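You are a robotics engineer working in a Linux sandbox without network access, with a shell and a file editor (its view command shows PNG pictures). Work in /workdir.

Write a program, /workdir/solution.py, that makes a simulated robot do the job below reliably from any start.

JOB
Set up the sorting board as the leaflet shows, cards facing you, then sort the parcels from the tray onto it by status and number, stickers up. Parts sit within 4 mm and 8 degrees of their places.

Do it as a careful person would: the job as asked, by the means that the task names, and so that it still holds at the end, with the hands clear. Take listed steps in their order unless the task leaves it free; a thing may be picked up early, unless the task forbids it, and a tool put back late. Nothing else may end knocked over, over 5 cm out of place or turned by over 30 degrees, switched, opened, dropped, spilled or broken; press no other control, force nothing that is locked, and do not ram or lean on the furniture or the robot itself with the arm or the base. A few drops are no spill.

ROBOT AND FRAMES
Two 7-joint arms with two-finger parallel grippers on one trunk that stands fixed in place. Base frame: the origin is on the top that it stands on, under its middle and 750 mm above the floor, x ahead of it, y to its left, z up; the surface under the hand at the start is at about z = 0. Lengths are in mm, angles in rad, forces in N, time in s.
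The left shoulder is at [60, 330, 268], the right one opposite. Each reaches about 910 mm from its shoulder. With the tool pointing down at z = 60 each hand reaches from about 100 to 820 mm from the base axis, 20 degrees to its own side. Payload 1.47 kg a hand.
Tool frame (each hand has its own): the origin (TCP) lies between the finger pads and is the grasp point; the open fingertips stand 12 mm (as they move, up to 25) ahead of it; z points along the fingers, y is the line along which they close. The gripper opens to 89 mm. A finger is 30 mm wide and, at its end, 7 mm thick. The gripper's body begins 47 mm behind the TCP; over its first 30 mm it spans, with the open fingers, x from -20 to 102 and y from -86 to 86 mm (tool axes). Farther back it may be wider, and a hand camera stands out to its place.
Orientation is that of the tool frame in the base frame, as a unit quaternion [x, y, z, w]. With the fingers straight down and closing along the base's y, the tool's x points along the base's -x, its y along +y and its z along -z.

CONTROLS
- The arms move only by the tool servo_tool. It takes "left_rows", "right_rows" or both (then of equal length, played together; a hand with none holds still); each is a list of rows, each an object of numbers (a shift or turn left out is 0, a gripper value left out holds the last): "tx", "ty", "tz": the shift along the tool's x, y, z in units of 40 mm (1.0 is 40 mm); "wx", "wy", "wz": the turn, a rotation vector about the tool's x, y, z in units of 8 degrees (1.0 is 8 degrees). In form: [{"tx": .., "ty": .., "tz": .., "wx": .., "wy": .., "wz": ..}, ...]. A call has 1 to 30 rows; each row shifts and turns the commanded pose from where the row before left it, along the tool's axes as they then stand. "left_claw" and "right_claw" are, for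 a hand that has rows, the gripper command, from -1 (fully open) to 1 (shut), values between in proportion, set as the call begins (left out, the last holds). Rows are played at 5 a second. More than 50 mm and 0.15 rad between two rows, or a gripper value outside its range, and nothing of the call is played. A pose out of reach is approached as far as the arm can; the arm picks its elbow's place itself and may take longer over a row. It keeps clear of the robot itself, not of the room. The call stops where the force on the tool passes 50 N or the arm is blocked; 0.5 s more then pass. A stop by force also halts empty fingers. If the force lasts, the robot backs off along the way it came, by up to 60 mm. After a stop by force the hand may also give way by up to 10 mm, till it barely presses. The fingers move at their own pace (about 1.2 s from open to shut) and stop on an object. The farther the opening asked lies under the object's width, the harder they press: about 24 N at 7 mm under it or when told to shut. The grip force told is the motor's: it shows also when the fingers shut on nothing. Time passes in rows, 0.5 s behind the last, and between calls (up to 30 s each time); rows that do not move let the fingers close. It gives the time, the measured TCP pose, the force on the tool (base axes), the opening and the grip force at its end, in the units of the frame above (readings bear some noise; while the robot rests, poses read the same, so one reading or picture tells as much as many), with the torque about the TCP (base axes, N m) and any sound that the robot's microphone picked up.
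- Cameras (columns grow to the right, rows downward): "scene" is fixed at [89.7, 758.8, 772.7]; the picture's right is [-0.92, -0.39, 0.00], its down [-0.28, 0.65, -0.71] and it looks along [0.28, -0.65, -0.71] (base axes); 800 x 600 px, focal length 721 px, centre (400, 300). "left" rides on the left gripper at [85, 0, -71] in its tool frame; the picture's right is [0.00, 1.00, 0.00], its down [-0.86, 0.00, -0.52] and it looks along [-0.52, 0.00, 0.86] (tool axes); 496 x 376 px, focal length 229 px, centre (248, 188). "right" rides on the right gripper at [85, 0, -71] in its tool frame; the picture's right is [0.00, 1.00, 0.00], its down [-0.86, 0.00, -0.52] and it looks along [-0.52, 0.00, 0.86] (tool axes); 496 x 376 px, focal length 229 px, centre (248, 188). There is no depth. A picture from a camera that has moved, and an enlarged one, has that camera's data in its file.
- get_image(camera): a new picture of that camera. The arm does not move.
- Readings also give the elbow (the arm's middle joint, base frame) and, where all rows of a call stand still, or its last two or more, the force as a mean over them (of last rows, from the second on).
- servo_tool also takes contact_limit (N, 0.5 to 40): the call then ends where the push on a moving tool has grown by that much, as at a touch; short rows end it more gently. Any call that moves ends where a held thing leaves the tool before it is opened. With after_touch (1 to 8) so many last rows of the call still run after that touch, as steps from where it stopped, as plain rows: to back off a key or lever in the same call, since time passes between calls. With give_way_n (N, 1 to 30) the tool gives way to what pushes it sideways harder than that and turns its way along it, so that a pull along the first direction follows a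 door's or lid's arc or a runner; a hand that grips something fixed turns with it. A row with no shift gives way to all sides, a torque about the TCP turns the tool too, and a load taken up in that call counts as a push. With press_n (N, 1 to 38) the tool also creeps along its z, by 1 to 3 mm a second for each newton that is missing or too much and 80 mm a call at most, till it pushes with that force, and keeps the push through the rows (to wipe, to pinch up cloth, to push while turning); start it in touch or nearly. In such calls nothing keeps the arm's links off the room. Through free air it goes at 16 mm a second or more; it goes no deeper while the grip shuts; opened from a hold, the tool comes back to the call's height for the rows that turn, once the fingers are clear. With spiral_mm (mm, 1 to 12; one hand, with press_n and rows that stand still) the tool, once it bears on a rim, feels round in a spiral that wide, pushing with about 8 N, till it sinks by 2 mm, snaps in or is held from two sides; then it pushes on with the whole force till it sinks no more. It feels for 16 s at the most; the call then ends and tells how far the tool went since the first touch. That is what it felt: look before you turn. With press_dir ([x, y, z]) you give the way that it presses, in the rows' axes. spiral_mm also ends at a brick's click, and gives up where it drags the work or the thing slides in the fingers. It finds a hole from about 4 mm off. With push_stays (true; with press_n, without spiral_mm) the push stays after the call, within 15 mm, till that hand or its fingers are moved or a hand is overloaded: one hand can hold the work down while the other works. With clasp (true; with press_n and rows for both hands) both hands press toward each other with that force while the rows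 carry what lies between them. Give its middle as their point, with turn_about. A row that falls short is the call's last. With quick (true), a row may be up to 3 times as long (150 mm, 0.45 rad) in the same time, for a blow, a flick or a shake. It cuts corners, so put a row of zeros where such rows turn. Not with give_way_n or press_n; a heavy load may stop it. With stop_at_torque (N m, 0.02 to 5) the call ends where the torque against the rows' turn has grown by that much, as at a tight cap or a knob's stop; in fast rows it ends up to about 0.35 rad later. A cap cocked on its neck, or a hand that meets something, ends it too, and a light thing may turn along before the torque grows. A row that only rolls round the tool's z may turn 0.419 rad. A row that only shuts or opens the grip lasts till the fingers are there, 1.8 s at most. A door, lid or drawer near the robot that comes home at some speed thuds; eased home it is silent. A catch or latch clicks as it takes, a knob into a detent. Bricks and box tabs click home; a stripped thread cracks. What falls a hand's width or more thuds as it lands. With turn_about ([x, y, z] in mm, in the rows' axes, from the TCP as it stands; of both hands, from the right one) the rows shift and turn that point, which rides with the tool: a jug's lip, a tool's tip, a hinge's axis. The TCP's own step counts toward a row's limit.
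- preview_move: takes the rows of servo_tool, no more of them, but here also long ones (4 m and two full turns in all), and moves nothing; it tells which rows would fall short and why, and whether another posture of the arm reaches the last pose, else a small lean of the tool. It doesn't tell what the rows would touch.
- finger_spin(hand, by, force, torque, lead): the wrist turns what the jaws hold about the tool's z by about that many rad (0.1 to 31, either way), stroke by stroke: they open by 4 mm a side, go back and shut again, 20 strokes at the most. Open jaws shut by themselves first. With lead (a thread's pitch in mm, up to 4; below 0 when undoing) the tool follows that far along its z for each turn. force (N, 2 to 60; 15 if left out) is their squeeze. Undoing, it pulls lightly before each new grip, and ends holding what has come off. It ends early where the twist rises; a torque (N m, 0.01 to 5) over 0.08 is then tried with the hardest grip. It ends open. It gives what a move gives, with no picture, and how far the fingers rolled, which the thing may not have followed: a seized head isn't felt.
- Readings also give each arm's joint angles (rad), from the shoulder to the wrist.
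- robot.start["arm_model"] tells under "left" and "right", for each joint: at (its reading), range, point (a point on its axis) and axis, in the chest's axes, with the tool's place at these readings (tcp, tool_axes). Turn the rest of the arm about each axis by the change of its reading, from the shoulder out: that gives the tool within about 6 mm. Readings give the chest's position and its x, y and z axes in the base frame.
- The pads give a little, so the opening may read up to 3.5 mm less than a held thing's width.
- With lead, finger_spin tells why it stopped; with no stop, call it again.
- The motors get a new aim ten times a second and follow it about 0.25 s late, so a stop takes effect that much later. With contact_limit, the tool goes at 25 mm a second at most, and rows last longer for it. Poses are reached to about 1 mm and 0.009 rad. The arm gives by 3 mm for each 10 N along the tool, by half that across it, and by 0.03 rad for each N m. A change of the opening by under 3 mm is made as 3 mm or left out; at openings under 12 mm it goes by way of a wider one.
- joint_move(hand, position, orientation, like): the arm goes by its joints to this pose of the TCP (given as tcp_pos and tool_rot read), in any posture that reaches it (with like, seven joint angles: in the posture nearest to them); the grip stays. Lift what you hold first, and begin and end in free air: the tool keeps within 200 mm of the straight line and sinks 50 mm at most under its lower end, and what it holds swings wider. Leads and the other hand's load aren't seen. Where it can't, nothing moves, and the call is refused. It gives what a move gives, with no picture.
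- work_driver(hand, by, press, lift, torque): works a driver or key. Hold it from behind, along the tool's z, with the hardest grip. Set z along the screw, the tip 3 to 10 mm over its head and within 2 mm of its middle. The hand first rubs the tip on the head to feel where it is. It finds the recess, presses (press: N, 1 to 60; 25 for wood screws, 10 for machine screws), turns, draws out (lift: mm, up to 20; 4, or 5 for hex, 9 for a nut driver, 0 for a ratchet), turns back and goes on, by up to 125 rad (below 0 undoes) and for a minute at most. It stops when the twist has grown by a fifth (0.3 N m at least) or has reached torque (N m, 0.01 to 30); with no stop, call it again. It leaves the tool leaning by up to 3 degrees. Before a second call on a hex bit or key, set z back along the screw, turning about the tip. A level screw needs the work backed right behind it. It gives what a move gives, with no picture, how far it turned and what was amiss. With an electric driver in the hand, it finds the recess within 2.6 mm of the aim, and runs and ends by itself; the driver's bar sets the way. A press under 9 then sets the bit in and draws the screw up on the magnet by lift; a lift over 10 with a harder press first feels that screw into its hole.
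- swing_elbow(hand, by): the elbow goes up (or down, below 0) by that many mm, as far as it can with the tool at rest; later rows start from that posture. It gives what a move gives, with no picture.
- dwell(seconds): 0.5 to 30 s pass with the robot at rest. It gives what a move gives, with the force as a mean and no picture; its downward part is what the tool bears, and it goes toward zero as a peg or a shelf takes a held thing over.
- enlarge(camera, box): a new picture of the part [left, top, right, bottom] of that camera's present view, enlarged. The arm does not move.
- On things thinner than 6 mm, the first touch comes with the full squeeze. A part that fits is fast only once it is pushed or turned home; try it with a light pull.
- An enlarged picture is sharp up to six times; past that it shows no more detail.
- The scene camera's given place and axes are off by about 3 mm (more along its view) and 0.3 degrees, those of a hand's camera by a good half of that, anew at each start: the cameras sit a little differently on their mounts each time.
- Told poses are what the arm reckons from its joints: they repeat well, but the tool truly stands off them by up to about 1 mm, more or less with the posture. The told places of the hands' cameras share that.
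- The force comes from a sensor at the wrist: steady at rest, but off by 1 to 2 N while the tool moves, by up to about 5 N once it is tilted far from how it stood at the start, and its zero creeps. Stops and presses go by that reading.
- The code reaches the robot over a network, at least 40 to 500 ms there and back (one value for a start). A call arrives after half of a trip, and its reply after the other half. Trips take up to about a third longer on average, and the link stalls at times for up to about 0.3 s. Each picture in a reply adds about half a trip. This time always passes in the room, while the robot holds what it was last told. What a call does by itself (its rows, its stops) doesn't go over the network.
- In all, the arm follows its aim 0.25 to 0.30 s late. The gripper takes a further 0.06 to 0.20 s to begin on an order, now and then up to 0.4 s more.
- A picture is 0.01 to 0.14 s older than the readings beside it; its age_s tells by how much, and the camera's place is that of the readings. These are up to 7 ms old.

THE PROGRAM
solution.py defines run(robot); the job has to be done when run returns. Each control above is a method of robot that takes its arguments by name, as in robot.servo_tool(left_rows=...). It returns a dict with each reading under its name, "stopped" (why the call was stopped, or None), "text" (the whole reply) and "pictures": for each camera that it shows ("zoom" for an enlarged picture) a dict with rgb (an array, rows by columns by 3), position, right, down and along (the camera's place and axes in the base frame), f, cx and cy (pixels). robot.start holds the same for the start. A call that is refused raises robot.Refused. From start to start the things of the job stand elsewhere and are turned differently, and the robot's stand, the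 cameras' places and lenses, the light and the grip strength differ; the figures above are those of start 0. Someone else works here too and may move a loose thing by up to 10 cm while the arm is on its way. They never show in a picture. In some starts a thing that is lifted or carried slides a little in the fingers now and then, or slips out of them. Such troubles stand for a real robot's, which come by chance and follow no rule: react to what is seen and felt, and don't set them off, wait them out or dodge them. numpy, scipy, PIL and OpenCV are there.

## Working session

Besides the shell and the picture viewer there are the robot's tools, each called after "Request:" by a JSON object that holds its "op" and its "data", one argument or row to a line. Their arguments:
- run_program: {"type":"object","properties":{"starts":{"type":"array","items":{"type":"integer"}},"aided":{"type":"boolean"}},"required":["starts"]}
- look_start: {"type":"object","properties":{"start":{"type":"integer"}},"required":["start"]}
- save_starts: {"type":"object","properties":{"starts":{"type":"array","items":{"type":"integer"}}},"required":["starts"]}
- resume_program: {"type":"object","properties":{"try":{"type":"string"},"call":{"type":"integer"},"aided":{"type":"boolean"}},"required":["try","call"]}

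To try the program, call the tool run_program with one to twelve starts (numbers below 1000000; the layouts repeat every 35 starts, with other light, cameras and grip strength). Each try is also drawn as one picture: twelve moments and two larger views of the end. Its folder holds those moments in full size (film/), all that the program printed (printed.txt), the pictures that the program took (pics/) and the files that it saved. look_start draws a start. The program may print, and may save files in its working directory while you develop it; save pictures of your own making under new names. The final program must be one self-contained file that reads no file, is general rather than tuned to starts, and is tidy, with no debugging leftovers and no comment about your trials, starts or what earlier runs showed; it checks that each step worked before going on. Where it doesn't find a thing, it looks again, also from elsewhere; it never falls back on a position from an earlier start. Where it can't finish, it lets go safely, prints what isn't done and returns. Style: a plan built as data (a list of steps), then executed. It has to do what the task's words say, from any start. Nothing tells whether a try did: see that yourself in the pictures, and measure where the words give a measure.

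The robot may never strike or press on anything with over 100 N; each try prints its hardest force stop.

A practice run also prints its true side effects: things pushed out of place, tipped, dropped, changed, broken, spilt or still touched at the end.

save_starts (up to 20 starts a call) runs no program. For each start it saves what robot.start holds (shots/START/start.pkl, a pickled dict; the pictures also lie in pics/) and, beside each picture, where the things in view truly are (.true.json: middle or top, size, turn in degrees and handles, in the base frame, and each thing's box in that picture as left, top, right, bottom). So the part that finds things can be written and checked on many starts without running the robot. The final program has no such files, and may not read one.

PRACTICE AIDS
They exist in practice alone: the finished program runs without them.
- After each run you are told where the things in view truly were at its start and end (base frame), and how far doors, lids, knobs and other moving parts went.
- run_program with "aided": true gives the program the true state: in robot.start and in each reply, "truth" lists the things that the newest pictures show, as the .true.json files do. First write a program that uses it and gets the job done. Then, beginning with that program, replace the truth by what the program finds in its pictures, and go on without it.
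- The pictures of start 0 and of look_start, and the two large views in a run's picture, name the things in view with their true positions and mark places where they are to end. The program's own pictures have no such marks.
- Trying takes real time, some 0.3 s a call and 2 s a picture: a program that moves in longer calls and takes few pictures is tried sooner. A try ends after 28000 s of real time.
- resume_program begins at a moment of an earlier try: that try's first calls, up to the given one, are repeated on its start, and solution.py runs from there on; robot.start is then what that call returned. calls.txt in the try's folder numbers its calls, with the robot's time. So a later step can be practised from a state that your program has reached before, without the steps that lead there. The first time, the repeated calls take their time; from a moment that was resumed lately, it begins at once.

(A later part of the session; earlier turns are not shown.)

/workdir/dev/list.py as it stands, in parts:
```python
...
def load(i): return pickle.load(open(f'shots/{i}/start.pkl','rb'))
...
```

Request:
{"op": "run_program", "data": {
  "starts": [16],
  "aided": true
}}

```text
start 16: the program ran to its end; ended at 20 s after 47 calls; force stops 0; side effects: none; picture: runs/005_start16/film.png
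truly, at the start (base frame, mm): sorting board middle [350.0, 5.0, 16.0], turned -90.0 degrees; short divider middle [338.0, -260.0, 31.0], turned -88.0 degrees; short divider middle [339.0, -294.0, 31.0], turned -88.0 degrees; short divider middle [340.0, -328.0, 31.0], turned -88.0 degrees; short divider middle [341.0, -362.0, 31.0], turned -88.0 degrees; short divider middle [342.0, -396.0, 31.0], turned -88.0 degrees; lane card middle [546.0, -366.0, 43.0], turned -88.0 degrees; lane card middle [506.0, -280.0, 43.0], turned -88.0 degrees; lane card middle [544.0, -278.0, 43.0], turned -88.0 degrees; lane card middle [508.0, -368.0, 43.0], turned -88.0 degrees; small parcel middle [461.0, 293.0, 25.0], turned -91.0 degrees; small parcel middle [249.0, 449.0, 22.0], turned -86.0 degrees; small parcel middle [249.0, 293.0, 28.0], turned -91.0 degrees; small parcel middle [461.0, 371.0, 25.0], turned -94.0 degrees; small parcel middle [461.0, 527.0, 21.0], turned -93.0 degrees; small parcel middle [355.0, 449.0, 27.0], turned -88.0 degrees
truly, at the end (base frame, mm): sorting board middle [350.0, 5.0, 16.0], turned -90.0 degrees; short divider middle [338.0, -260.0, 31.0], turned -88.0 degrees; short divider middle [339.0, -294.0, 31.0], turned -88.0 degrees; short divider middle [340.0, -328.0, 31.0], turned -88.0 degrees; short divider middle [341.0, -362.0, 31.0], turned -88.0 degrees; short divider middle [342.0, -396.0, 31.0], turned -88.0 degrees; lane card middle [546.0, -366.0, 43.0], turned -88.0 degrees; lane card middle [506.0, -280.0, 43.0], turned -88.0 degrees; lane card middle [544.0, -278.0, 43.0], turned -88.0 degrees; small parcel middle [461.0, 293.0, 25.0], turned -91.0 degrees; small parcel middle [249.0, 449.0, 22.0], turned -86.0 degrees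; small parcel middle [249.0, 293.0, 28.0], turned -91.0 degrees; small parcel middle [461.0, 371.0, 25.0], turned -94.0 degrees; small parcel middle [461.0, 527.0, 21.0], turned -93.0 degrees; small parcel middle [355.0, 449.0, 27.0], turned -88.0 degrees; small parcel middle [355.0, 371.0, 24.0], turned -91.0 degrees
left go [436.3 430.  195.4] err [-0.59  0.3  -0.36] rot [ 0.36  0.1  -0.02] F [-0.4, 0.0, -0.4] w 88.9 t 1.6 None [1.806, -0.716, -1.705, 1.831, -0.574, 1.805, -2.836]
right go [436.3   0.  225.4] err [0.01 0.8  0.04] rot [ 0.39 -0.15 -0.13] F [0.1, 0.5, 0.3] w 88.9 t 3.7 None [1.203, 0.679, -0.937, 1.351, 0.681, 1.895, -2.866]
right go [526.3 -95.   95.4] err [-1.69  0.3  -0.96] rot [-0.11  0.32 -0.03] F [0.1, 0.6, 0.1] w 88.9 t 5.8 None [0.815, 0.859, -0.67, 1.328, 0.593, 1.682, -3.061]
right go [ 526.3 -195.    95.4] err [ 0.61 -0.6   0.34] rot [-0.17  0.1   0.19] F [-0.2, 0.1, 0.1] w 88.9 t 7.8 None [0.447, 0.658, -0.293, 1.522, 0.264, 1.534, -3.061]
right go [305.6 -95.  104.2] err [-0.29 -0.1  -1.41] rot [-0.13 -0.42  0.09] F [0.1, 0.3, -0.1] w 88.9 t 9.8 None [0.757, -0.024, -0.113, 2.438, 0.237, 1.016, -2.649]
right go [ 456.3 -330.   225.4] err [ 0.91  0.3  -0.26] rot [ 0.03  0.21 -0.11] F [0.1, 0.3, 0.0] w 88.9 t 12.8 None [-0.443, 0.246, 0.494, 1.765, -0.079, 1.705, -3.061]
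right go [ 561.3 -330.   125.4] err [0.71 0.1  0.54] rot [-0.11  0.21 -0.03] F [0.2, -0.1, 0.5] w 88.9 t 14.7 None [-0.304, 0.724, 0.44, 1.358, -0.225, 1.667, -2.985]
right go [ 450 -330  120] err [-1.6 -0.1 -1. ] rot [ 0.23 -0.46 -0.11] F [0.1, -0.2, -0.2] w 88.9 t 16.8 None [-2.016, 0.237, 2.016, 2.494, -0.314, 0.768, -2.902]
right go [450 -95  60] err [ 1.4  0.8 -0.3] rot [0.   0.23 0.  ] F [0.5, 0.4, 0.2] w 88.9 t 19.1 None [-1.773, -0.353, 2.316, 2.271, 0.421, 0.674, -2.904]
```

Request:
{"op": "look_start", "data": {
  "start": 46
}}

```text
t: 0.0
left_tcp_pos: [499.4, 341.4, 274.3]
left_tool_rot: [0.002, 1.0, 0.001, 0.0]
left_force: [0.0, 0.0, 0.0]
left_wrist_torque: [0.0, 0.0, 0.0]
left_gripper_width: 88.9
left_finger_force: 0.0
left_joint angles: [1.285, 1.173, -2.023, 1.95, 1.019, 1.803, 2.314]
left_elbow: [179.1, 92.9, 402.9]
right_tcp_pos: [449.9, -106.9, 246.7]
right_tool_rot: [0.001, 1.0, 0.0, -0.001]
right_force: [0.0, 0.0, 0.0]
right_wrist_torque: [0.0, 0.0, 0.0]
right_gripper_width: 88.9
right_finger_force: 0.0
right_joint angles: [0.522, -0.077, -0.002, 2.072, 0.002, 1.147, -2.621]
right_elbow: [86.1, -314.8, 564.1]
chest position: [0.0, 0.2, 268.0]
chest axes: [[1.0, -0.0002, 0.0], [0.0002, 1.0, 0.0], [0.0, 0.0, 1.0]]
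pictures: runs/006_start46/pics/000_scene.png, runs/006_start46/pics/000_right.png, runs/006_start46/pics/000_left.png
```

```bash
cd /workdir; cat > dev/v.py <<'E'
import pickle,numpy as np,cv2,json
def P(f):
    r=pickle.load(open(f,'rb')); return list(r['pictures'].values())[0]
def proj(p,X):
    d=np.asarray(X,float)-p['position']; z=d@p['along']
    return np.stack([p['cx']+p['f']*(d@p['right'])/z,p['cy']+p['f']*(d@p['down'])/z],-1)
def ortho(p,x0,x1,y0,y1,z,s):
    # up = +x, right = -y
    xs=x1-(np.arange(int((x1-x0)*s))+.5)/s; ys=y1-(np.arange(int((y1-y0)*s))+.5)/s
    X=np.stack(np.broadcast_arrays(xs[:,None],ys[None,:],z),-1)
    uv=(proj(p,X)-.5).astype(np.float32)
    return cv2.remap(p['rgb'],uv[...,0],uv[...,1],cv2.INTER_CUBIC)
def back(p,u,v,z):
    d=p['along']+p['right']*(u-p['cx'])/p['f']+p['down']*(v-p['cy'])/p['f']
    return p['position']+d*(z-p['position'][2])/d[2]
def save(f,im,g=1.0):
    im=(255*(im/255.)**g).astype(np.uint8)
    cv2.imwrite(f,np.ascontiguousarray(im[...,::-1]) if im.ndim==3 else im)
def quad(d,n):
    z=[P(f'{d}/{n}_{i}.pkl')['rgb'] for i in range(4)]
    return np.vstack([np.hstack(z[:2])[:297],np.hstack(z[2:])])[::-1,::-1]
E
python3 -c "
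import sys; sys.path.insert(0,'dev')
from v import *
d='runs/005_start16'
save('dev/a.png',np.vstack([np.hstack([quad(d,'tray'),quad(d,'board')]),np.hstack([quad(d,'far'),quad(d,'near')])]),.7)
save('dev/b.png',np.vstack([np.hstack([quad(d,'rack'),quad(d,'cards')]),np.hstack([quad(d,'slot'),cv2.resize(P(d+'/farz.pkl')['rgb'][::-1,::-1],(992,752))[:673]])]),.7)
"
```

```text
(no output)
```

View /workdir/dev/a.png

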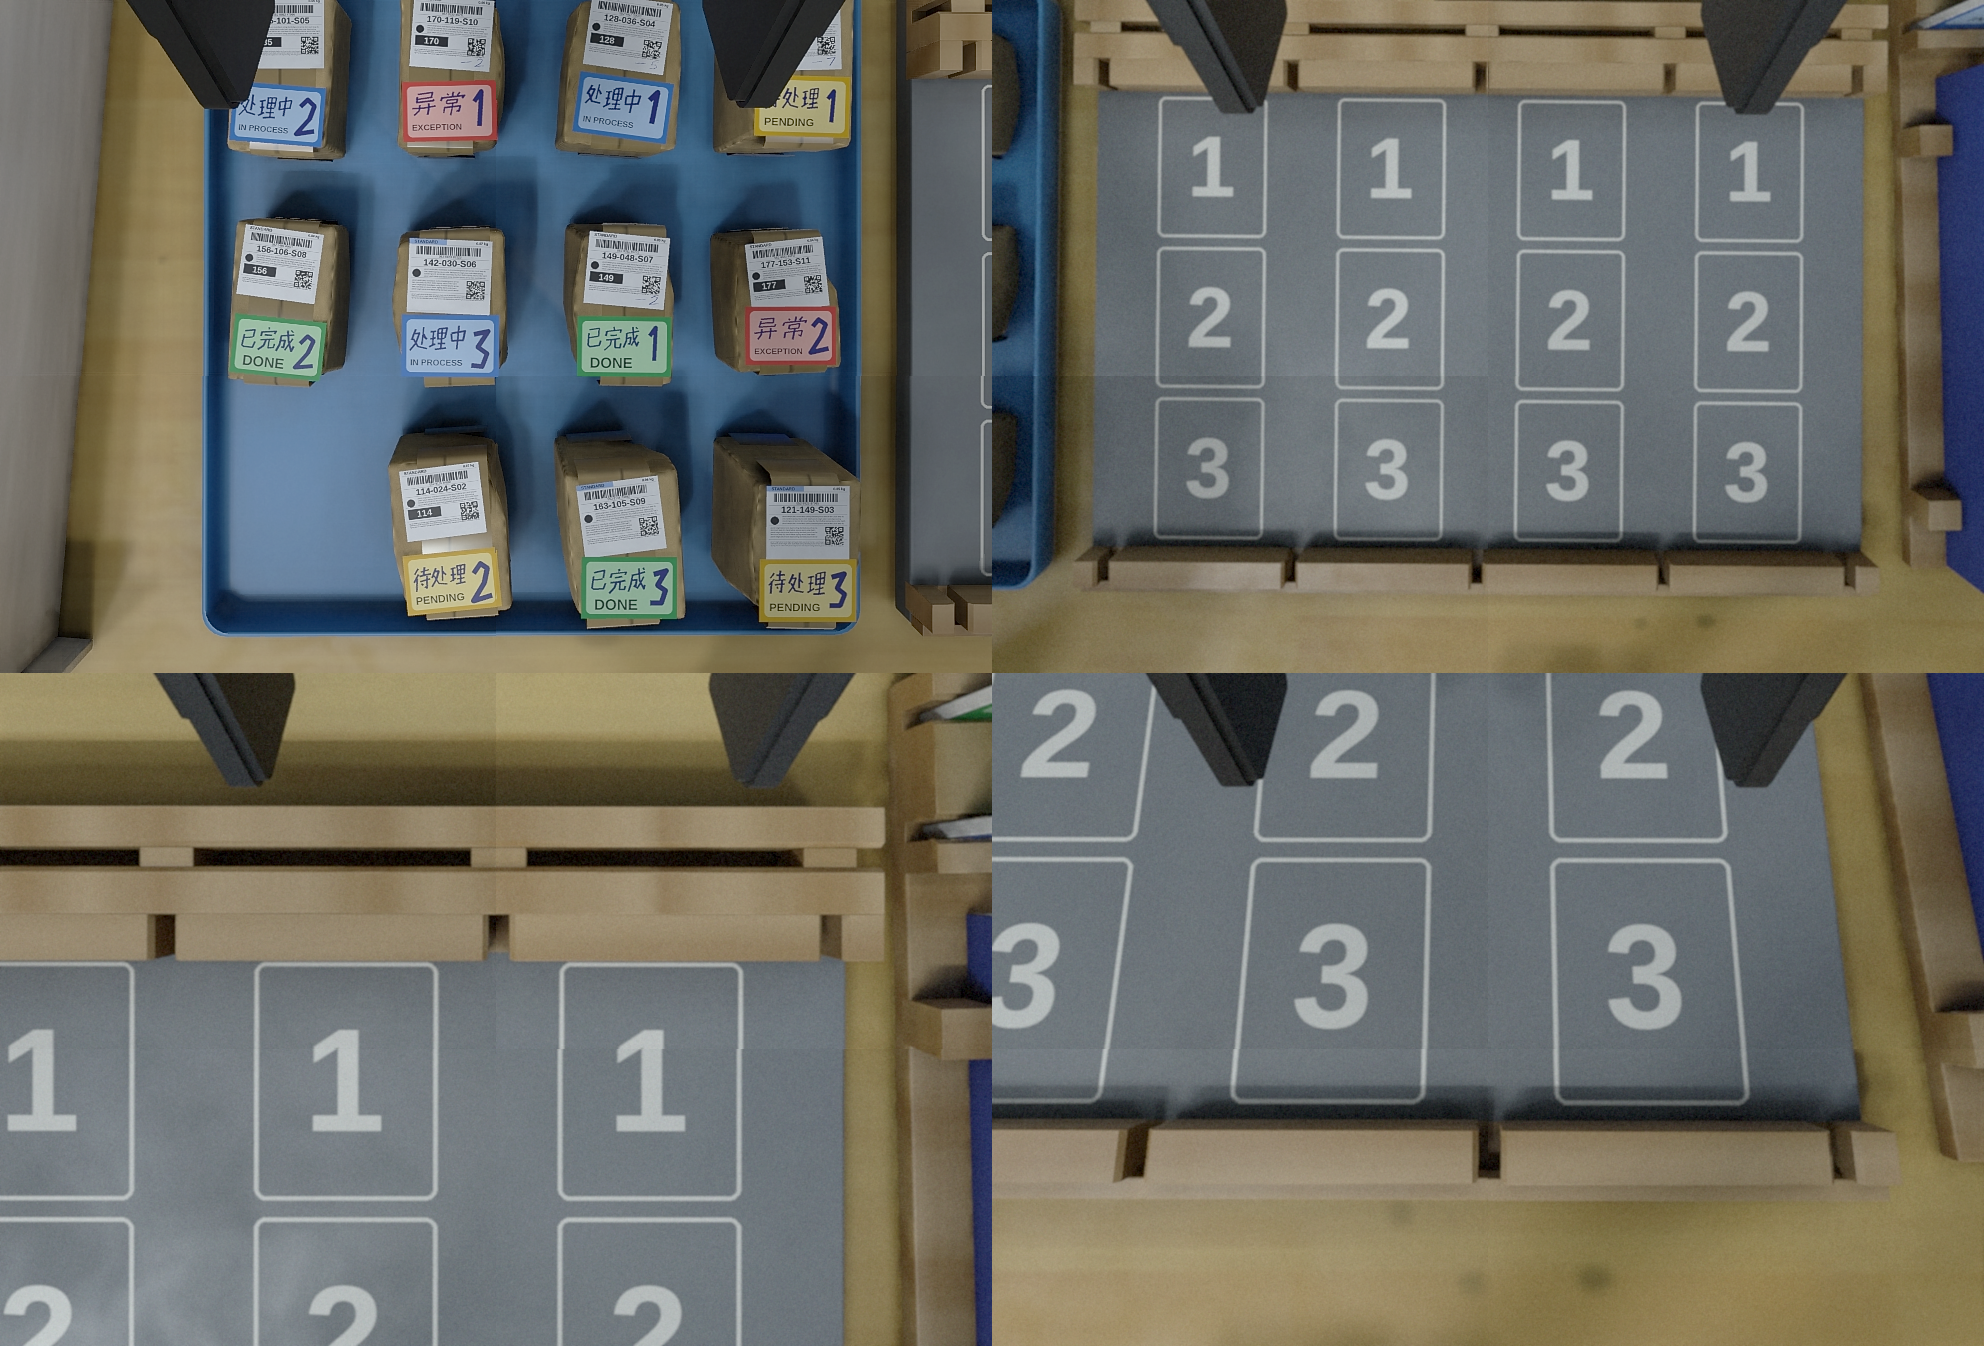

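View /workdir/dev/b.png

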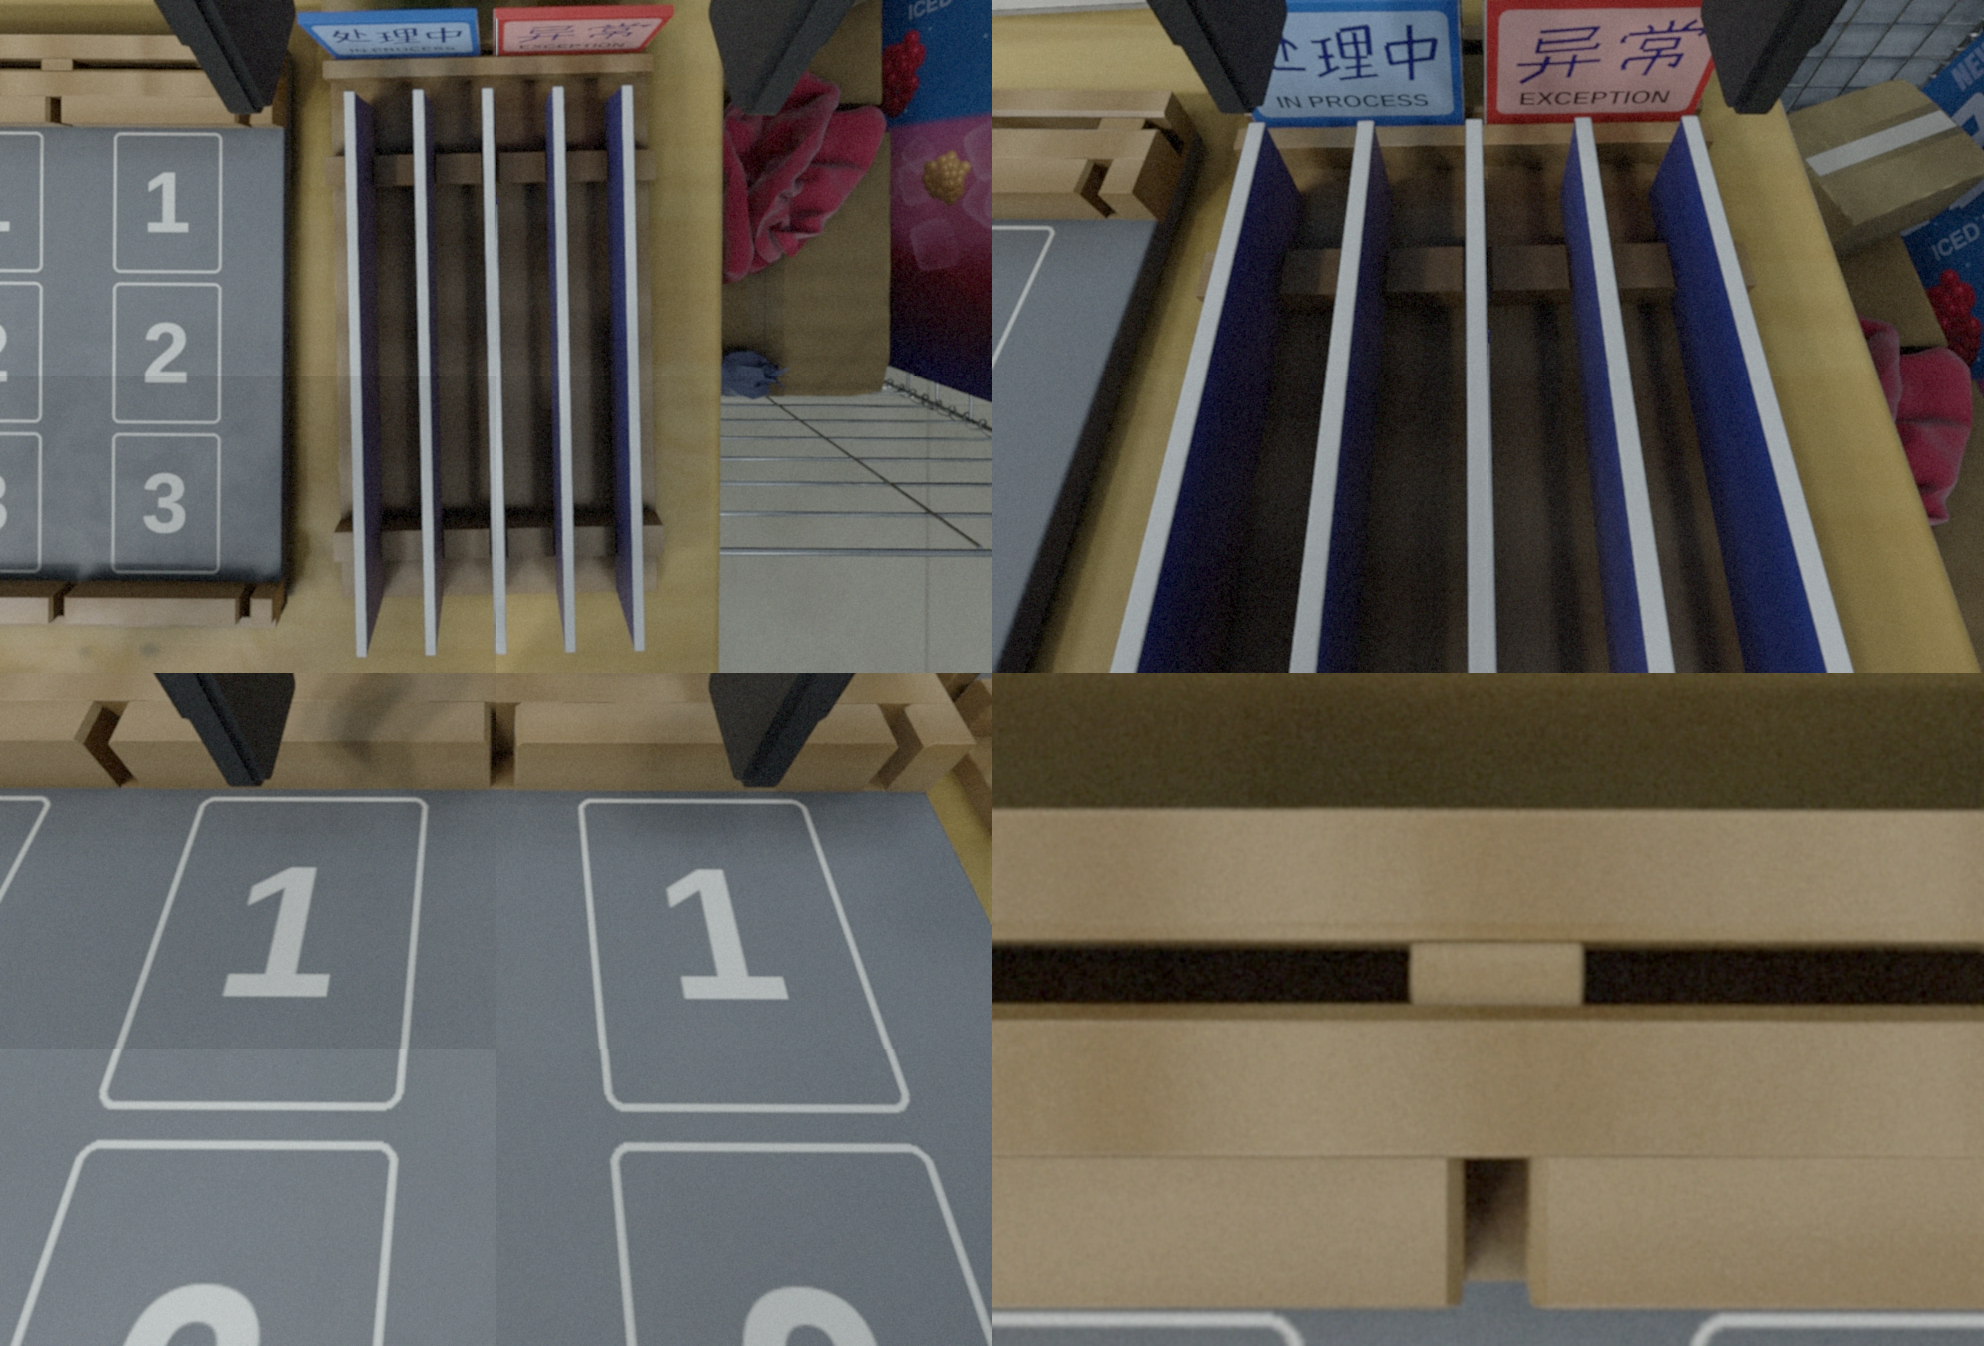

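```bash
cd /workdir; cat > dev/meas1.py <<'E'
import sys; sys.path.insert(0,'dev')
from v import *
from scipy.signal import find_peaks
from scipy.ndimage import gaussian_filter1d as G
d='runs/005_start16'
def prof(p,axis,a0,a1,b0,b1,z,s=10):
    if axis=='y': im=ortho(p,b0,b1,a0,a1,z,s).mean(2).mean(0)
    else: im=ortho(p,a0,a1,b0,b1,z,s).mean(2).mean(1)
    return a1-(np.arange(len(im))+.5)/s, im
def peaks(*a):
    c,v=prof(*a); v=G(v,4); i,_=find_peaks(v,prominence=20,width=(3,40)); return np.round(c[i],2)
def edges(*a,th=.5):
    c,v=prof(*a); g=G(v,2.5,order=1); i,_=find_peaks(abs(g),height=th,prominence=th*.7); return [(float(round(c[k],2)),float(round(g[k],1))) for k in i]
if __name__=='__main__':
  for z in (10,12,14):
    print('z',z)
    for n in ['board_0','board_1','board_2','board_3','far_0','far_1','rack_1']:
        p=P(f'{d}/{n}.pkl'); print(n,p['position'],'y',peaks(p,'y',-220,220,392,400,z),'x',peaks(p,'x',200,480,-165,-160,z))
E
python3 dev/meas1.py
```

```text
z 10
board_0 [399.1   2.  329.2] y [] x [291.35 213.85]
board_1 [399.3   1.6 329.5] y [] x []
board_2 [399.4   1.4 329.4] y [ -15.85  -75.15 -116.35 -175.55] x [460.25 383.05 375.95]
board_3 [399.4   1.3 329.4] y [185.65 126.25  84.95  25.55] x []
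far_0 [489.3 -95.3 198.4] y [-115.85 -175.25] x [383.25]
far_1 [488.7 -94.6 198.7] y [-14.45 -74.05] x []
rack_1 [ 421.2 -329.   329.3] y [] x [300.25 215.75]
z 12
board_0 [399.1   2.  329.2] y [] x [291.95 215.05]
board_1 [399.3   1.6 329.5] y [] x []
board_2 [399.4   1.4 329.4] y [ -15.75  -74.65 -115.55 -174.35] x [459.85 383.05 376.05]
board_3 [399.4   1.3 329.4] y [184.55 125.45  84.35  25.35] x []
far_0 [489.3 -95.3 198.4] y [-115.55 -174.45] x [384.45]
far_1 [488.7 -94.6 198.7] y [-15.25 -74.25] x []
rack_1 [ 421.2 -329.   329.3] y [] x [294.05 217.05]
z 14
board_0 [399.1   2.  329.2] y [] x [292.65 216.25]
board_1 [399.3   1.6 329.5] y [] x []
board_2 [399.4   1.4 329.4] y [ -15.65  -74.15 -114.85 -173.25] x [459.45 383.15 376.25]
board_3 [399.4   1.3 329.4] y [183.35 124.65  83.85  25.25] x []
far_0 [489.3 -95.3 198.4] y [-115.35 -173.55] x [385.55]
far_1 [488.7 -94.6 198.7] y [-16.15 -74.45] x []
rack_1 [ 421.2 -329.   329.3] y [] x [294.85 218.35]
```

```bash
cd /workdir; cat > dev/meas2.py <<'E'
import sys; sys.path.insert(0,'dev')
from meas1 import *
for n in ['farz','farz2','far_2','far_3','near_0','near_1','slot_2','board_0','board_2']: print(n,P(f'{d}/{n}.pkl')['position'])
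for z in (32,28,26):
  print(z)
  p=P(f'{d}/farz.pkl')
  print(' x',edges(p,'x',455,515,-130,-120,z,th=.15))
  print(' x',edges(p,'x',455,515,-96,-94,z,th=.15))
  print(' y',edges(p,'y',-140,-50,466,472,z,th=.2))
  print(' y',edges(p,'y',-140,-50,493,496,z,th=.2))
  p=P(f'{d}/far_2.pkl')
  print(' y',edges(p,'y',-220,-95,466,472,z,th=.3))
  print(' y',edges(p,'y',-220,-95,493,496,z,th=.3))
  p=P(f'{d}/far_3.pkl')
  print(' y',edges(p,'y',-95,40,466,472,z,th=.3))
  print(' y',edges(p,'y',-95,40,493,496,z,th=.3))
  p=P(f'{d}/near_0.pkl')
  print(' nx',edges(p,'x',180,230,-150,-140,z,th=.1))
  print(' ny',edges(p,'y',-220,-95,202,208,z,th=.3))
  p=P(f'{d}/near_1.pkl')
  print(' ny',edges(p,'y',-95,40,202,208,z,th=.3))
print(peaks(P(f'{d}/farz.pkl'),'x',450,470,-130,-125,12),peaks(P(f'{d}/near_0.pkl'),'x',200,230,-150,-140,12))
a=ortho(P(f'{d}/near_0.pkl'),175,235,-225,-95,32,8);b=ortho(P(f'{d}/farz2.pkl'),450,520,-255,-125,32,8)
c=cv2.resize(P(f'{d}/slot_2.pkl')['rgb'][::-1,::-1][:150],(1040,315),interpolation=cv2.INTER_CUBIC)
save('dev/a.png',np.vstack([a,b,c]),.7)
E
python3 dev/meas2.py
```

```text
farz [488.6 -94.6 198.6]
farz2 [ 490.9 -194.6  199.8]
far_2 [488.6 -94.6 198.6]
far_3 [488.6 -94.6 198.6]
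near_0 [248.9 -94.6 197.2]
near_1 [248.9 -94.5 197.3]
slot_2 [366.1 -94.4 130.5]
board_0 [399.1   2.  329.2]
board_2 [399.4   1.4 329.4]
32
 x [(513.45, -0.2), (510.25, 9.8), (509.25, -0.3), (507.85, 0.2), (502.05, -0.2), (499.95, -0.5), (498.25, -7.8), (496.65, 0.2), (492.45, 6.3), (490.95, 6.2), (486.45, 0.2), (485.45, -0.2), (480.85, 0.2), (479.05, -0.7), (478.45, 1.3), (477.15, -0.2), (475.95, -0.2), (474.45, -0.2), (472.55, -0.3), (471.55, -0.5), (470.25, -0.3), (467.35, -0.2), (465.65, 0.4), (465.15, -1.0), (464.45, 9.9), (463.35, -10.5), (461.85, 0.3), (459.25, 0.2), (456.15, 0.2)]
 x [(514.65, -0.2), (514.15, 0.2), (513.35, 0.2), (512.55, -0.2), (511.55, -0.2), (510.45, 8.6), (509.45, -0.8), (507.65, 0.2), (507.15, -0.3), (505.95, 0.3), (504.25, 0.4), (503.05, -0.4), (501.65, -0.2), (500.95, 0.2), (500.15, -1.0), (499.45, 0.5), (498.75, -3.0), (498.15, 4.6), (496.45, -0.6), (492.65, -4.1), (491.25, 5.2), (489.95, -0.3), (487.95, 0.3), (486.55, -0.2), (482.05, -0.2), (481.25, 0.3), (480.05, -0.2), (479.65, 0.3), (478.75, -11.1), (475.95, 0.6), (474.65, 0.5), (473.75, 0.9), (472.15, 0.9), (471.05, 1.2), (470.05, 1.4), (468.75, 1.2), (467.45, -1.3), (464.65, 0.4), (463.75, 0.4), (462.65, 0.2), (460.95, 0.3), (459.35, 0.3), (458.75, -0.2), (458.05, 0.3), (457.25, -0.2), (456.45, 0.2), (455.35, -0.2)]
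 y [(-59.15, -0.2), (-82.95, 0.2), (-85.15, -0.2), (-90.65, -5.2), (-92.15, -1.5), (-93.45, 1.0), (-96.25, -0.3), (-97.95, 3.0), (-99.75, 1.1), (-125.45, -0.3), (-126.25, 0.2), (-138.35, 0.2), (-139.45, -13.8)]
 y [(-53.95, -0.2), (-56.05, 0.3), (-56.65, -0.2), (-57.95, 0.3), (-63.15, -0.2), (-66.15, 0.3), (-66.95, -0.3), (-73.25, -0.2), (-82.05, 0.2), (-87.45, 9.9), (-90.85, 0.3), (-94.15, 0.3), (-98.35, 0.2), (-103.05, -9.5), (-104.25, 0.2), (-106.45, 0.3), (-107.15, -0.3), (-108.85, -0.2), (-110.65, -0.2), (-111.35, 0.3), (-113.75, 0.4), (-114.25, -0.4), (-118.55, -0.3), (-119.65, -0.2), (-120.75, 0.2), (-121.45, -0.2), (-122.65, 0.3), (-124.15, -0.3), (-124.85, 0.2), (-131.15, 0.4), (-134.75, -0.2), (-135.45, 0.2), (-137.05, 0.2), (-139.45, -1.3)]
 y [(-98.15, 3.4), (-99.85, 1.1), (-150.05, -0.3), (-164.85, 0.3), (-166.75, -0.3), (-178.25, 0.3), (-189.15, -4.8), (-195.65, 5.6), (-197.55, -0.4), (-198.25, 0.4), (-202.75, -0.3), (-208.05, -3.0), (-209.65, -1.2), (-211.25, 0.4), (-214.95, 3.9), (-216.05, -0.8), (-219.25, -0.3)]
 y [(-99.15, 0.4), (-101.05, -0.3), (-103.15, -8.6), (-113.15, 0.3), (-117.65, -0.3), (-121.75, 0.3), (-124.85, -0.3), (-133.65, 0.3), (-135.65, 0.3), (-160.35, 0.4), (-161.35, -0.5), (-162.15, 0.4), (-163.45, -0.3), (-176.85, 0.4), (-180.75, 0.5), (-184.55, 6.0), (-185.95, 0.4), (-200.05, -5.4), (-201.45, -0.4), (-202.95, 0.7), (-204.75, -0.4), (-206.75, -0.9), (-208.65, -0.6), (-210.35, -0.5), (-211.25, 0.6), (-212.45, 0.6)]
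 y [(34.15, -0.3), (32.15, -0.3), (24.25, -0.3), (8.05, -4.7), (5.65, -4.0), (-0.25, 8.4), (-16.55, 0.4), (-24.45, -0.3), (-51.75, 0.3), (-62.75, -0.4), (-64.95, -0.4), (-71.75, -0.4), (-79.55, -0.3), (-80.25, 0.3), (-85.55, 0.4), (-90.55, -4.3), (-92.25, -1.9), (-93.55, 0.9), (-94.55, -8.8)]
 y [(27.75, 0.3), (16.25, -0.5), (14.35, 0.3), (13.65, -0.3), (10.05, 8.4), (3.25, 0.3), (2.55, -0.3), (0.35, -0.4), (-3.05, -0.4), (-5.65, -8.2), (-11.45, -0.3), (-19.45, -0.4), (-20.25, 0.3), (-33.15, -0.3), (-45.15, -0.3), (-58.75, 0.4), (-59.45, -0.3), (-61.75, -0.3), (-63.15, 0.3), (-66.35, 0.4), (-87.25, 8.9), (-94.65, -13.3)]
 nx [(229.35, -0.4), (228.65, 0.1), (225.95, -0.3), (224.25, -2.1), (221.75, -0.4), (220.65, 4.9), (219.35, -6.0), (217.35, -0.4), (215.35, 1.9), (214.25, 0.7), (212.65, 5.3), (209.55, 0.2), (207.75, 0.3), (205.75, 0.3), (204.35, -0.3), (203.65, 0.2), (202.95, -0.2), (199.15, -2.4), (197.35, 0.3), (196.45, 0.5), (195.25, -1.6), (194.35, 0.3), (193.65, 0.3), (192.15, 0.4), (190.05, 0.3), (187.25, 0.5), (186.45, -0.1), (185.85, 0.4), (185.25, -0.2), (184.65, 0.3), (183.95, 0.2), (181.25, 0.1), (180.35, 0.2)]
 ny [(-97.45, 8.8), (-99.15, 1.5), (-104.45, -0.3), (-125.95, -0.3), (-152.25, 0.3), (-158.65, -0.4), (-186.65, -5.2), (-188.75, 1.3), (-191.45, 0.4), (-192.85, 6.4), (-195.35, -0.5), (-204.85, -0.9), (-208.95, -0.3), (-210.45, -0.3), (-216.45, -1.0), (-218.25, -0.4)]
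 ny [(39.65, 7.5), (9.15, -0.4), (6.55, -5.3), (4.15, -5.0), (1.65, -0.4), (-1.65, 8.8), (-20.85, 0.3), (-63.15, -0.4), (-66.15, -0.4), (-90.05, -5.5), (-91.65, -5.7), (-94.25, -1.1)]
28
 x [(514.05, -0.2), (510.75, 9.7), (509.75, -0.3), (508.35, 0.2), (504.25, 0.2), (502.35, -0.2), (500.25, -0.5), (498.55, -7.6), (496.75, 0.2), (492.55, 6.3), (491.05, 6.2), (485.35, -0.2), (480.65, 0.2), (478.85, -0.7), (478.25, 1.4), (476.95, -0.2), (472.15, -0.3), (471.15, -0.5), (469.85, -0.3), (466.85, -0.2), (465.05, 0.4), (464.55, -1.1), (463.85, 9.8), (462.75, -10.3), (461.25, 0.3), (455.35, 0.2)]
 x [(514.75, 0.2), (513.95, 0.2), (513.15, -0.2), (512.05, -0.2), (510.95, 8.6), (510.05, -0.8), (507.65, -0.3), (506.45, 0.3), (504.65, 0.4), (503.35, -0.4), (501.95, -0.2), (501.25, 0.3), (500.45, -1.1), (499.65, 0.5), (499.05, -3.0), (498.35, 4.6), (496.65, -0.6), (492.75, -4.1), (491.25, 5.2), (489.95, -0.3), (487.95, 0.3), (486.45, -0.2), (481.85, -0.2), (481.15, 0.4), (479.85, -0.2), (479.35, 0.4), (478.55, -11.1), (475.65, 0.6), (474.35, 0.5), (473.35, 0.9), (471.75, 0.9), (470.55, 1.2), (469.65, 1.4), (468.25, 1.2), (466.95, -1.4), (464.05, 0.4), (463.15, 0.4), (462.05, 0.2), (460.25, 0.3), (458.65, 0.3), (458.05, -0.2), (457.35, 0.3), (456.55, -0.2), (455.75, 0.3)]
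 y [(-58.25, -0.2), (-63.15, -0.2), (-66.25, -0.2), (-75.85, -0.2), (-82.65, 0.2), (-84.85, -0.2), (-90.55, -5.3), (-92.05, -2.0), (-93.45, 1.0), (-95.55, 0.3), (-96.25, -0.3), (-98.05, 3.1), (-99.85, 1.1), (-126.15, -0.3), (-127.05, 0.2)]
 y [(-52.95, -0.2), (-55.15, 0.3), (-55.75, -0.3), (-57.05, 0.2), (-65.55, 0.3), (-66.25, -0.3), (-72.85, -0.2), (-81.75, 0.2), (-84.25, -0.2), (-87.25, 9.7), (-90.75, 0.3), (-92.95, -0.2), (-94.15, 0.3), (-98.45, 0.2), (-103.25, -9.4), (-104.45, 0.3), (-106.85, 0.3), (-107.45, -0.3), (-109.25, -0.2), (-110.95, -0.2), (-111.75, 0.3), (-114.15, 0.3), (-114.75, -0.4), (-119.05, -0.3), (-119.65, 0.2), (-120.25, -0.2), (-121.35, 0.2), (-122.05, -0.2), (-123.35, 0.2), (-124.85, -0.3), (-125.55, 0.3), (-132.05, 0.3), (-135.15, 0.2), (-135.75, -0.2), (-136.45, 0.2), (-138.15, 0.2)]
 y [(-98.25, 3.6), (-100.05, 1.1), (-158.75, -0.3), (-166.55, 0.3), (-168.55, -0.3), (-191.35, -4.9), (-198.05, 5.5), (-199.95, -0.4), (-200.85, 0.4), (-205.35, -0.3), (-210.85, -3.1), (-212.35, -1.2), (-214.05, 0.5), (-215.05, 0.3), (-217.75, 3.7), (-218.95, -0.7)]
 y [(-99.25, 0.4), (-101.25, -0.4), (-103.35, -8.4), (-113.65, 0.3), (-117.45, 0.3), (-118.15, -0.4), (-122.35, 0.3), (-125.55, -0.3), (-134.65, 0.3), (-136.65, 0.4), (-144.65, -0.3), (-158.25, 0.3), (-161.95, 0.4), (-163.05, -0.5), (-163.85, 0.3), (-165.15, -0.3), (-178.85, 0.4), (-182.75, 0.5), (-186.65, 5.9), (-188.15, 0.4), (-198.65, 0.3), (-199.65, -0.3), (-202.55, -5.3), (-204.05, -0.4), (-205.55, 0.6), (-207.35, -0.4), (-209.45, -0.9), (-211.35, -0.6), (-213.15, -0.5), (-214.05, 0.6), (-215.25, 0.6)]
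 y [(10.55, -4.7), (8.05, -4.2), (1.95, 8.9), (-14.75, 0.3), (-22.75, -0.3), (-50.85, 0.3), (-61.95, -0.4), (-64.15, -0.4), (-70.25, 0.3), (-71.15, -0.4), (-78.55, 0.3), (-79.15, -0.3), (-85.35, 0.4), (-90.45, -4.2), (-92.25, -2.3), (-93.65, 0.9), (-94.55, -8.2)]
 y [(30.75, 0.3), (18.95, -0.6), (16.95, 0.3), (16.25, -0.3), (13.85, -0.3), (12.55, 8.0), (5.55, 0.3), (4.85, -0.3), (2.55, -0.4), (-0.85, -0.4), (-3.55, -7.8), (-9.55, -0.3), (-17.65, -0.4), (-18.55, 0.3), (-43.95, -0.4), (-57.85, 0.3), (-61.05, -0.3), (-62.35, 0.4), (-65.65, 0.4), (-87.15, 8.7), (-94.65, -13.2)]
 nx [(229.65, 0.1), (228.85, -0.3), (228.15, 0.1), (227.55, -0.1), (225.55, -0.3), (223.75, -2.1), (221.05, -0.5), (219.95, 4.8), (218.65, -6.0), (216.15, -0.3), (214.55, 1.9), (213.35, 0.6), (211.75, 5.3), (207.85, 0.2), (206.15, 0.3), (204.55, 0.3), (203.15, -0.2), (202.55, 0.2), (201.85, -0.2), (197.95, -2.3), (196.05, 0.3), (195.15, 0.5), (193.95, -1.8), (193.15, 0.3), (192.35, 0.3), (190.75, 0.4), (188.55, 0.3), (185.75, 0.5), (184.95, -0.1), (184.35, 0.4), (183.65, -0.2), (183.15, 0.3), (182.35, 0.2)]
 ny [(-97.55, 8.2), (-99.25, 1.4), (-104.65, -0.4), (-126.75, -0.3), (-136.05, -0.3), (-160.15, -0.4), (-184.75, 0.4), (-188.75, -5.1), (-190.95, 1.1), (-195.25, 6.2), (-197.75, -0.5), (-204.95, 0.3), (-207.55, -1.0), (-211.15, 0.3), (-211.75, -0.3), (-213.35, -0.3), (-219.35, -1.3)]
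 ny [(22.15, -0.3), (11.65, -0.4), (9.05, -5.1), (6.55, -4.8), (0.65, 8.3), (-12.85, 0.4), (-25.35, -0.3), (-62.35, -0.5), (-89.85, -5.4), (-91.65, -5.9), (-94.25, -1.0)]
26
 x [(514.35, -0.2), (511.05, 9.6), (510.05, -0.3), (508.55, 0.2), (504.45, 0.2), (500.45, -0.5), (498.65, -7.6), (496.85, 0.2), (492.65, 6.3), (491.05, 6.1), (478.75, -0.7), (478.15, 1.4), (476.75, -0.2), (471.95, -0.3), (470.95, -0.5), (469.65, -0.3), (466.55, -0.2), (464.75, 0.5), (464.25, -1.1), (463.55, 9.8), (462.45, -10.3), (460.95, 0.3)]
 x [(514.75, -0.2), (514.25, 0.2), (513.45, -0.2), (512.35, -0.2), (511.25, 8.5), (510.25, -0.8), (508.35, 0.2), (507.85, -0.3), (506.65, 0.3), (504.85, 0.4), (503.55, -0.4), (502.05, -0.2), (501.45, 0.3), (500.55, -1.1), (499.85, 0.5), (499.15, -3.1), (498.45, 4.6), (496.75, -0.6), (492.85, -4.1), (491.35, 5.2), (489.95, -0.3), (488.85, 0.2), (487.95, 0.3), (481.75, -0.2), (481.05, 0.4), (479.75, -0.2), (479.25, 0.4), (478.45, -11.0), (476.75, -0.2), (475.45, 0.6), (474.15, 0.5), (473.25, 0.8), (471.55, 0.9), (470.35, 1.2), (469.35, 1.4), (468.05, 1.2), (466.75, -1.4), (463.75, 0.4), (462.85, 0.4), (461.75, 0.2), (459.95, 0.3), (458.25, 0.4), (457.65, -0.2), (456.95, 0.3), (456.15, -0.2), (455.35, 0.3)]
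 y [(-52.05, -0.2), (-62.75, -0.2), (-65.85, -0.2), (-75.65, -0.2), (-82.45, 0.2), (-84.75, -0.2), (-90.45, -5.3), (-92.05, -2.3), (-93.45, 1.0), (-95.55, 0.3), (-96.25, -0.3), (-98.05, 3.3), (-99.95, 1.1), (-126.45, -0.3), (-127.45, 0.2), (-128.15, -0.2)]
 y [(-54.65, 0.3), (-55.25, -0.3), (-56.55, 0.2), (-62.05, -0.2), (-65.25, 0.3), (-65.95, -0.3), (-72.65, -0.2), (-78.05, 0.2), (-84.05, -0.2), (-87.15, 9.6), (-90.75, 0.3), (-92.95, -0.2), (-94.15, 0.3), (-98.55, 0.2), (-103.35, -9.3), (-104.55, 0.2), (-106.95, 0.3), (-107.65, -0.2), (-111.15, -0.2), (-111.95, 0.3), (-114.45, 0.3), (-114.95, -0.4), (-119.35, -0.3), (-119.95, 0.2), (-120.55, -0.2), (-121.65, 0.2), (-122.35, -0.2), (-123.65, 0.2), (-125.25, -0.3), (-125.95, 0.3), (-132.45, 0.3), (-135.65, 0.2), (-136.25, -0.2), (-136.95, 0.2), (-138.65, 0.2)]
 y [(-98.25, 3.7), (-100.05, 1.1), (-125.85, -0.3), (-159.55, -0.3), (-167.35, 0.3), (-169.45, -0.3), (-192.55, -5.0), (-199.25, 5.5), (-201.25, -0.4), (-202.15, 0.5), (-203.65, -0.3), (-206.65, -0.3), (-212.15, -3.1), (-213.75, -1.2), (-215.45, 0.5), (-216.45, 0.3), (-219.25, 3.7)]
 y [(-99.25, 0.4), (-101.25, -0.4), (-103.45, -8.2), (-113.85, 0.3), (-117.65, 0.3), (-118.45, -0.4), (-122.75, 0.3), (-125.95, -0.3), (-135.05, 0.3), (-137.15, 0.4), (-158.95, 0.3), (-162.75, 0.4), (-163.85, -0.5), (-164.65, 0.3), (-179.85, 0.4), (-183.75, 0.5), (-187.75, 5.9), (-189.25, 0.4), (-199.85, 0.3), (-200.85, -0.3), (-203.85, -5.3), (-205.35, -0.4), (-206.85, 0.6), (-208.65, -0.4), (-210.75, -0.9), (-212.75, -0.6), (-214.55, -0.5), (-215.45, 0.6), (-216.65, 0.6)]
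 y [(11.75, -4.8), (9.25, -4.2), (3.15, 9.1), (-13.85, 0.3), (-21.95, -0.3), (-50.25, 0.3), (-58.95, 0.3), (-61.55, -0.4), (-63.85, -0.4), (-69.95, 0.3), (-70.85, -0.4), (-78.35, 0.4), (-79.05, -0.3), (-85.25, 0.4), (-90.45, -4.2), (-92.15, -2.6), (-93.65, 0.9), (-94.55, -7.9)]
 y [(32.25, 0.3), (20.35, -0.6), (15.15, -0.3), (13.85, 7.7), (6.05, -0.3), (3.75, -0.3), (0.25, -0.4), (-2.45, -7.6), (-8.55, -0.3), (-16.75, -0.4), (-17.65, 0.3), (-33.55, 0.3), (-43.35, -0.4), (-57.45, 0.3), (-60.65, -0.3), (-62.05, 0.4), (-62.75, -0.3), (-65.35, 0.3), (-87.05, 8.6), (-94.65, -13.2)]
 nx [(228.65, -0.3), (227.95, 0.1), (227.35, -0.1), (225.35, -0.3), (223.45, -2.1), (220.75, -0.5), (219.65, 4.8), (218.35, -5.9), (215.85, -0.3), (214.15, 1.9), (213.05, 0.6), (211.35, 5.3), (207.35, 0.3), (205.65, 0.4), (204.05, 0.3), (202.55, -0.2), (201.95, 0.2), (201.35, -0.2), (197.35, -2.3), (196.35, 0.2), (195.35, 0.3), (194.55, 0.4), (193.35, -1.7), (192.45, 0.3), (191.65, 0.3), (190.05, 0.4), (187.75, 0.4), (184.95, 0.5), (184.15, -0.2), (183.55, 0.4), (182.95, -0.2), (182.35, 0.3), (181.65, 0.3), (180.45, -0.1)]
 ny [(-97.55, 7.8), (-99.25, 1.4), (-104.75, -0.3), (-160.95, -0.5), (-177.85, 0.3), (-185.85, 0.3), (-189.85, -5.0), (-191.85, 1.0), (-196.45, 6.1), (-198.95, -0.5), (-206.25, 0.3), (-208.85, -1.0), (-214.75, -0.4), (-218.75, -0.7)]
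 ny [(12.85, -0.4), (10.25, -5.2), (7.75, -4.8), (5.05, -0.3), (1.75, 8.1), (-11.85, 0.3), (-24.55, -0.3), (-61.95, -0.4), (-65.25, -0.3), (-89.85, -5.4), (-91.65, -5.8), (-94.25, -1.1)]
[460.95] [216.65]
```

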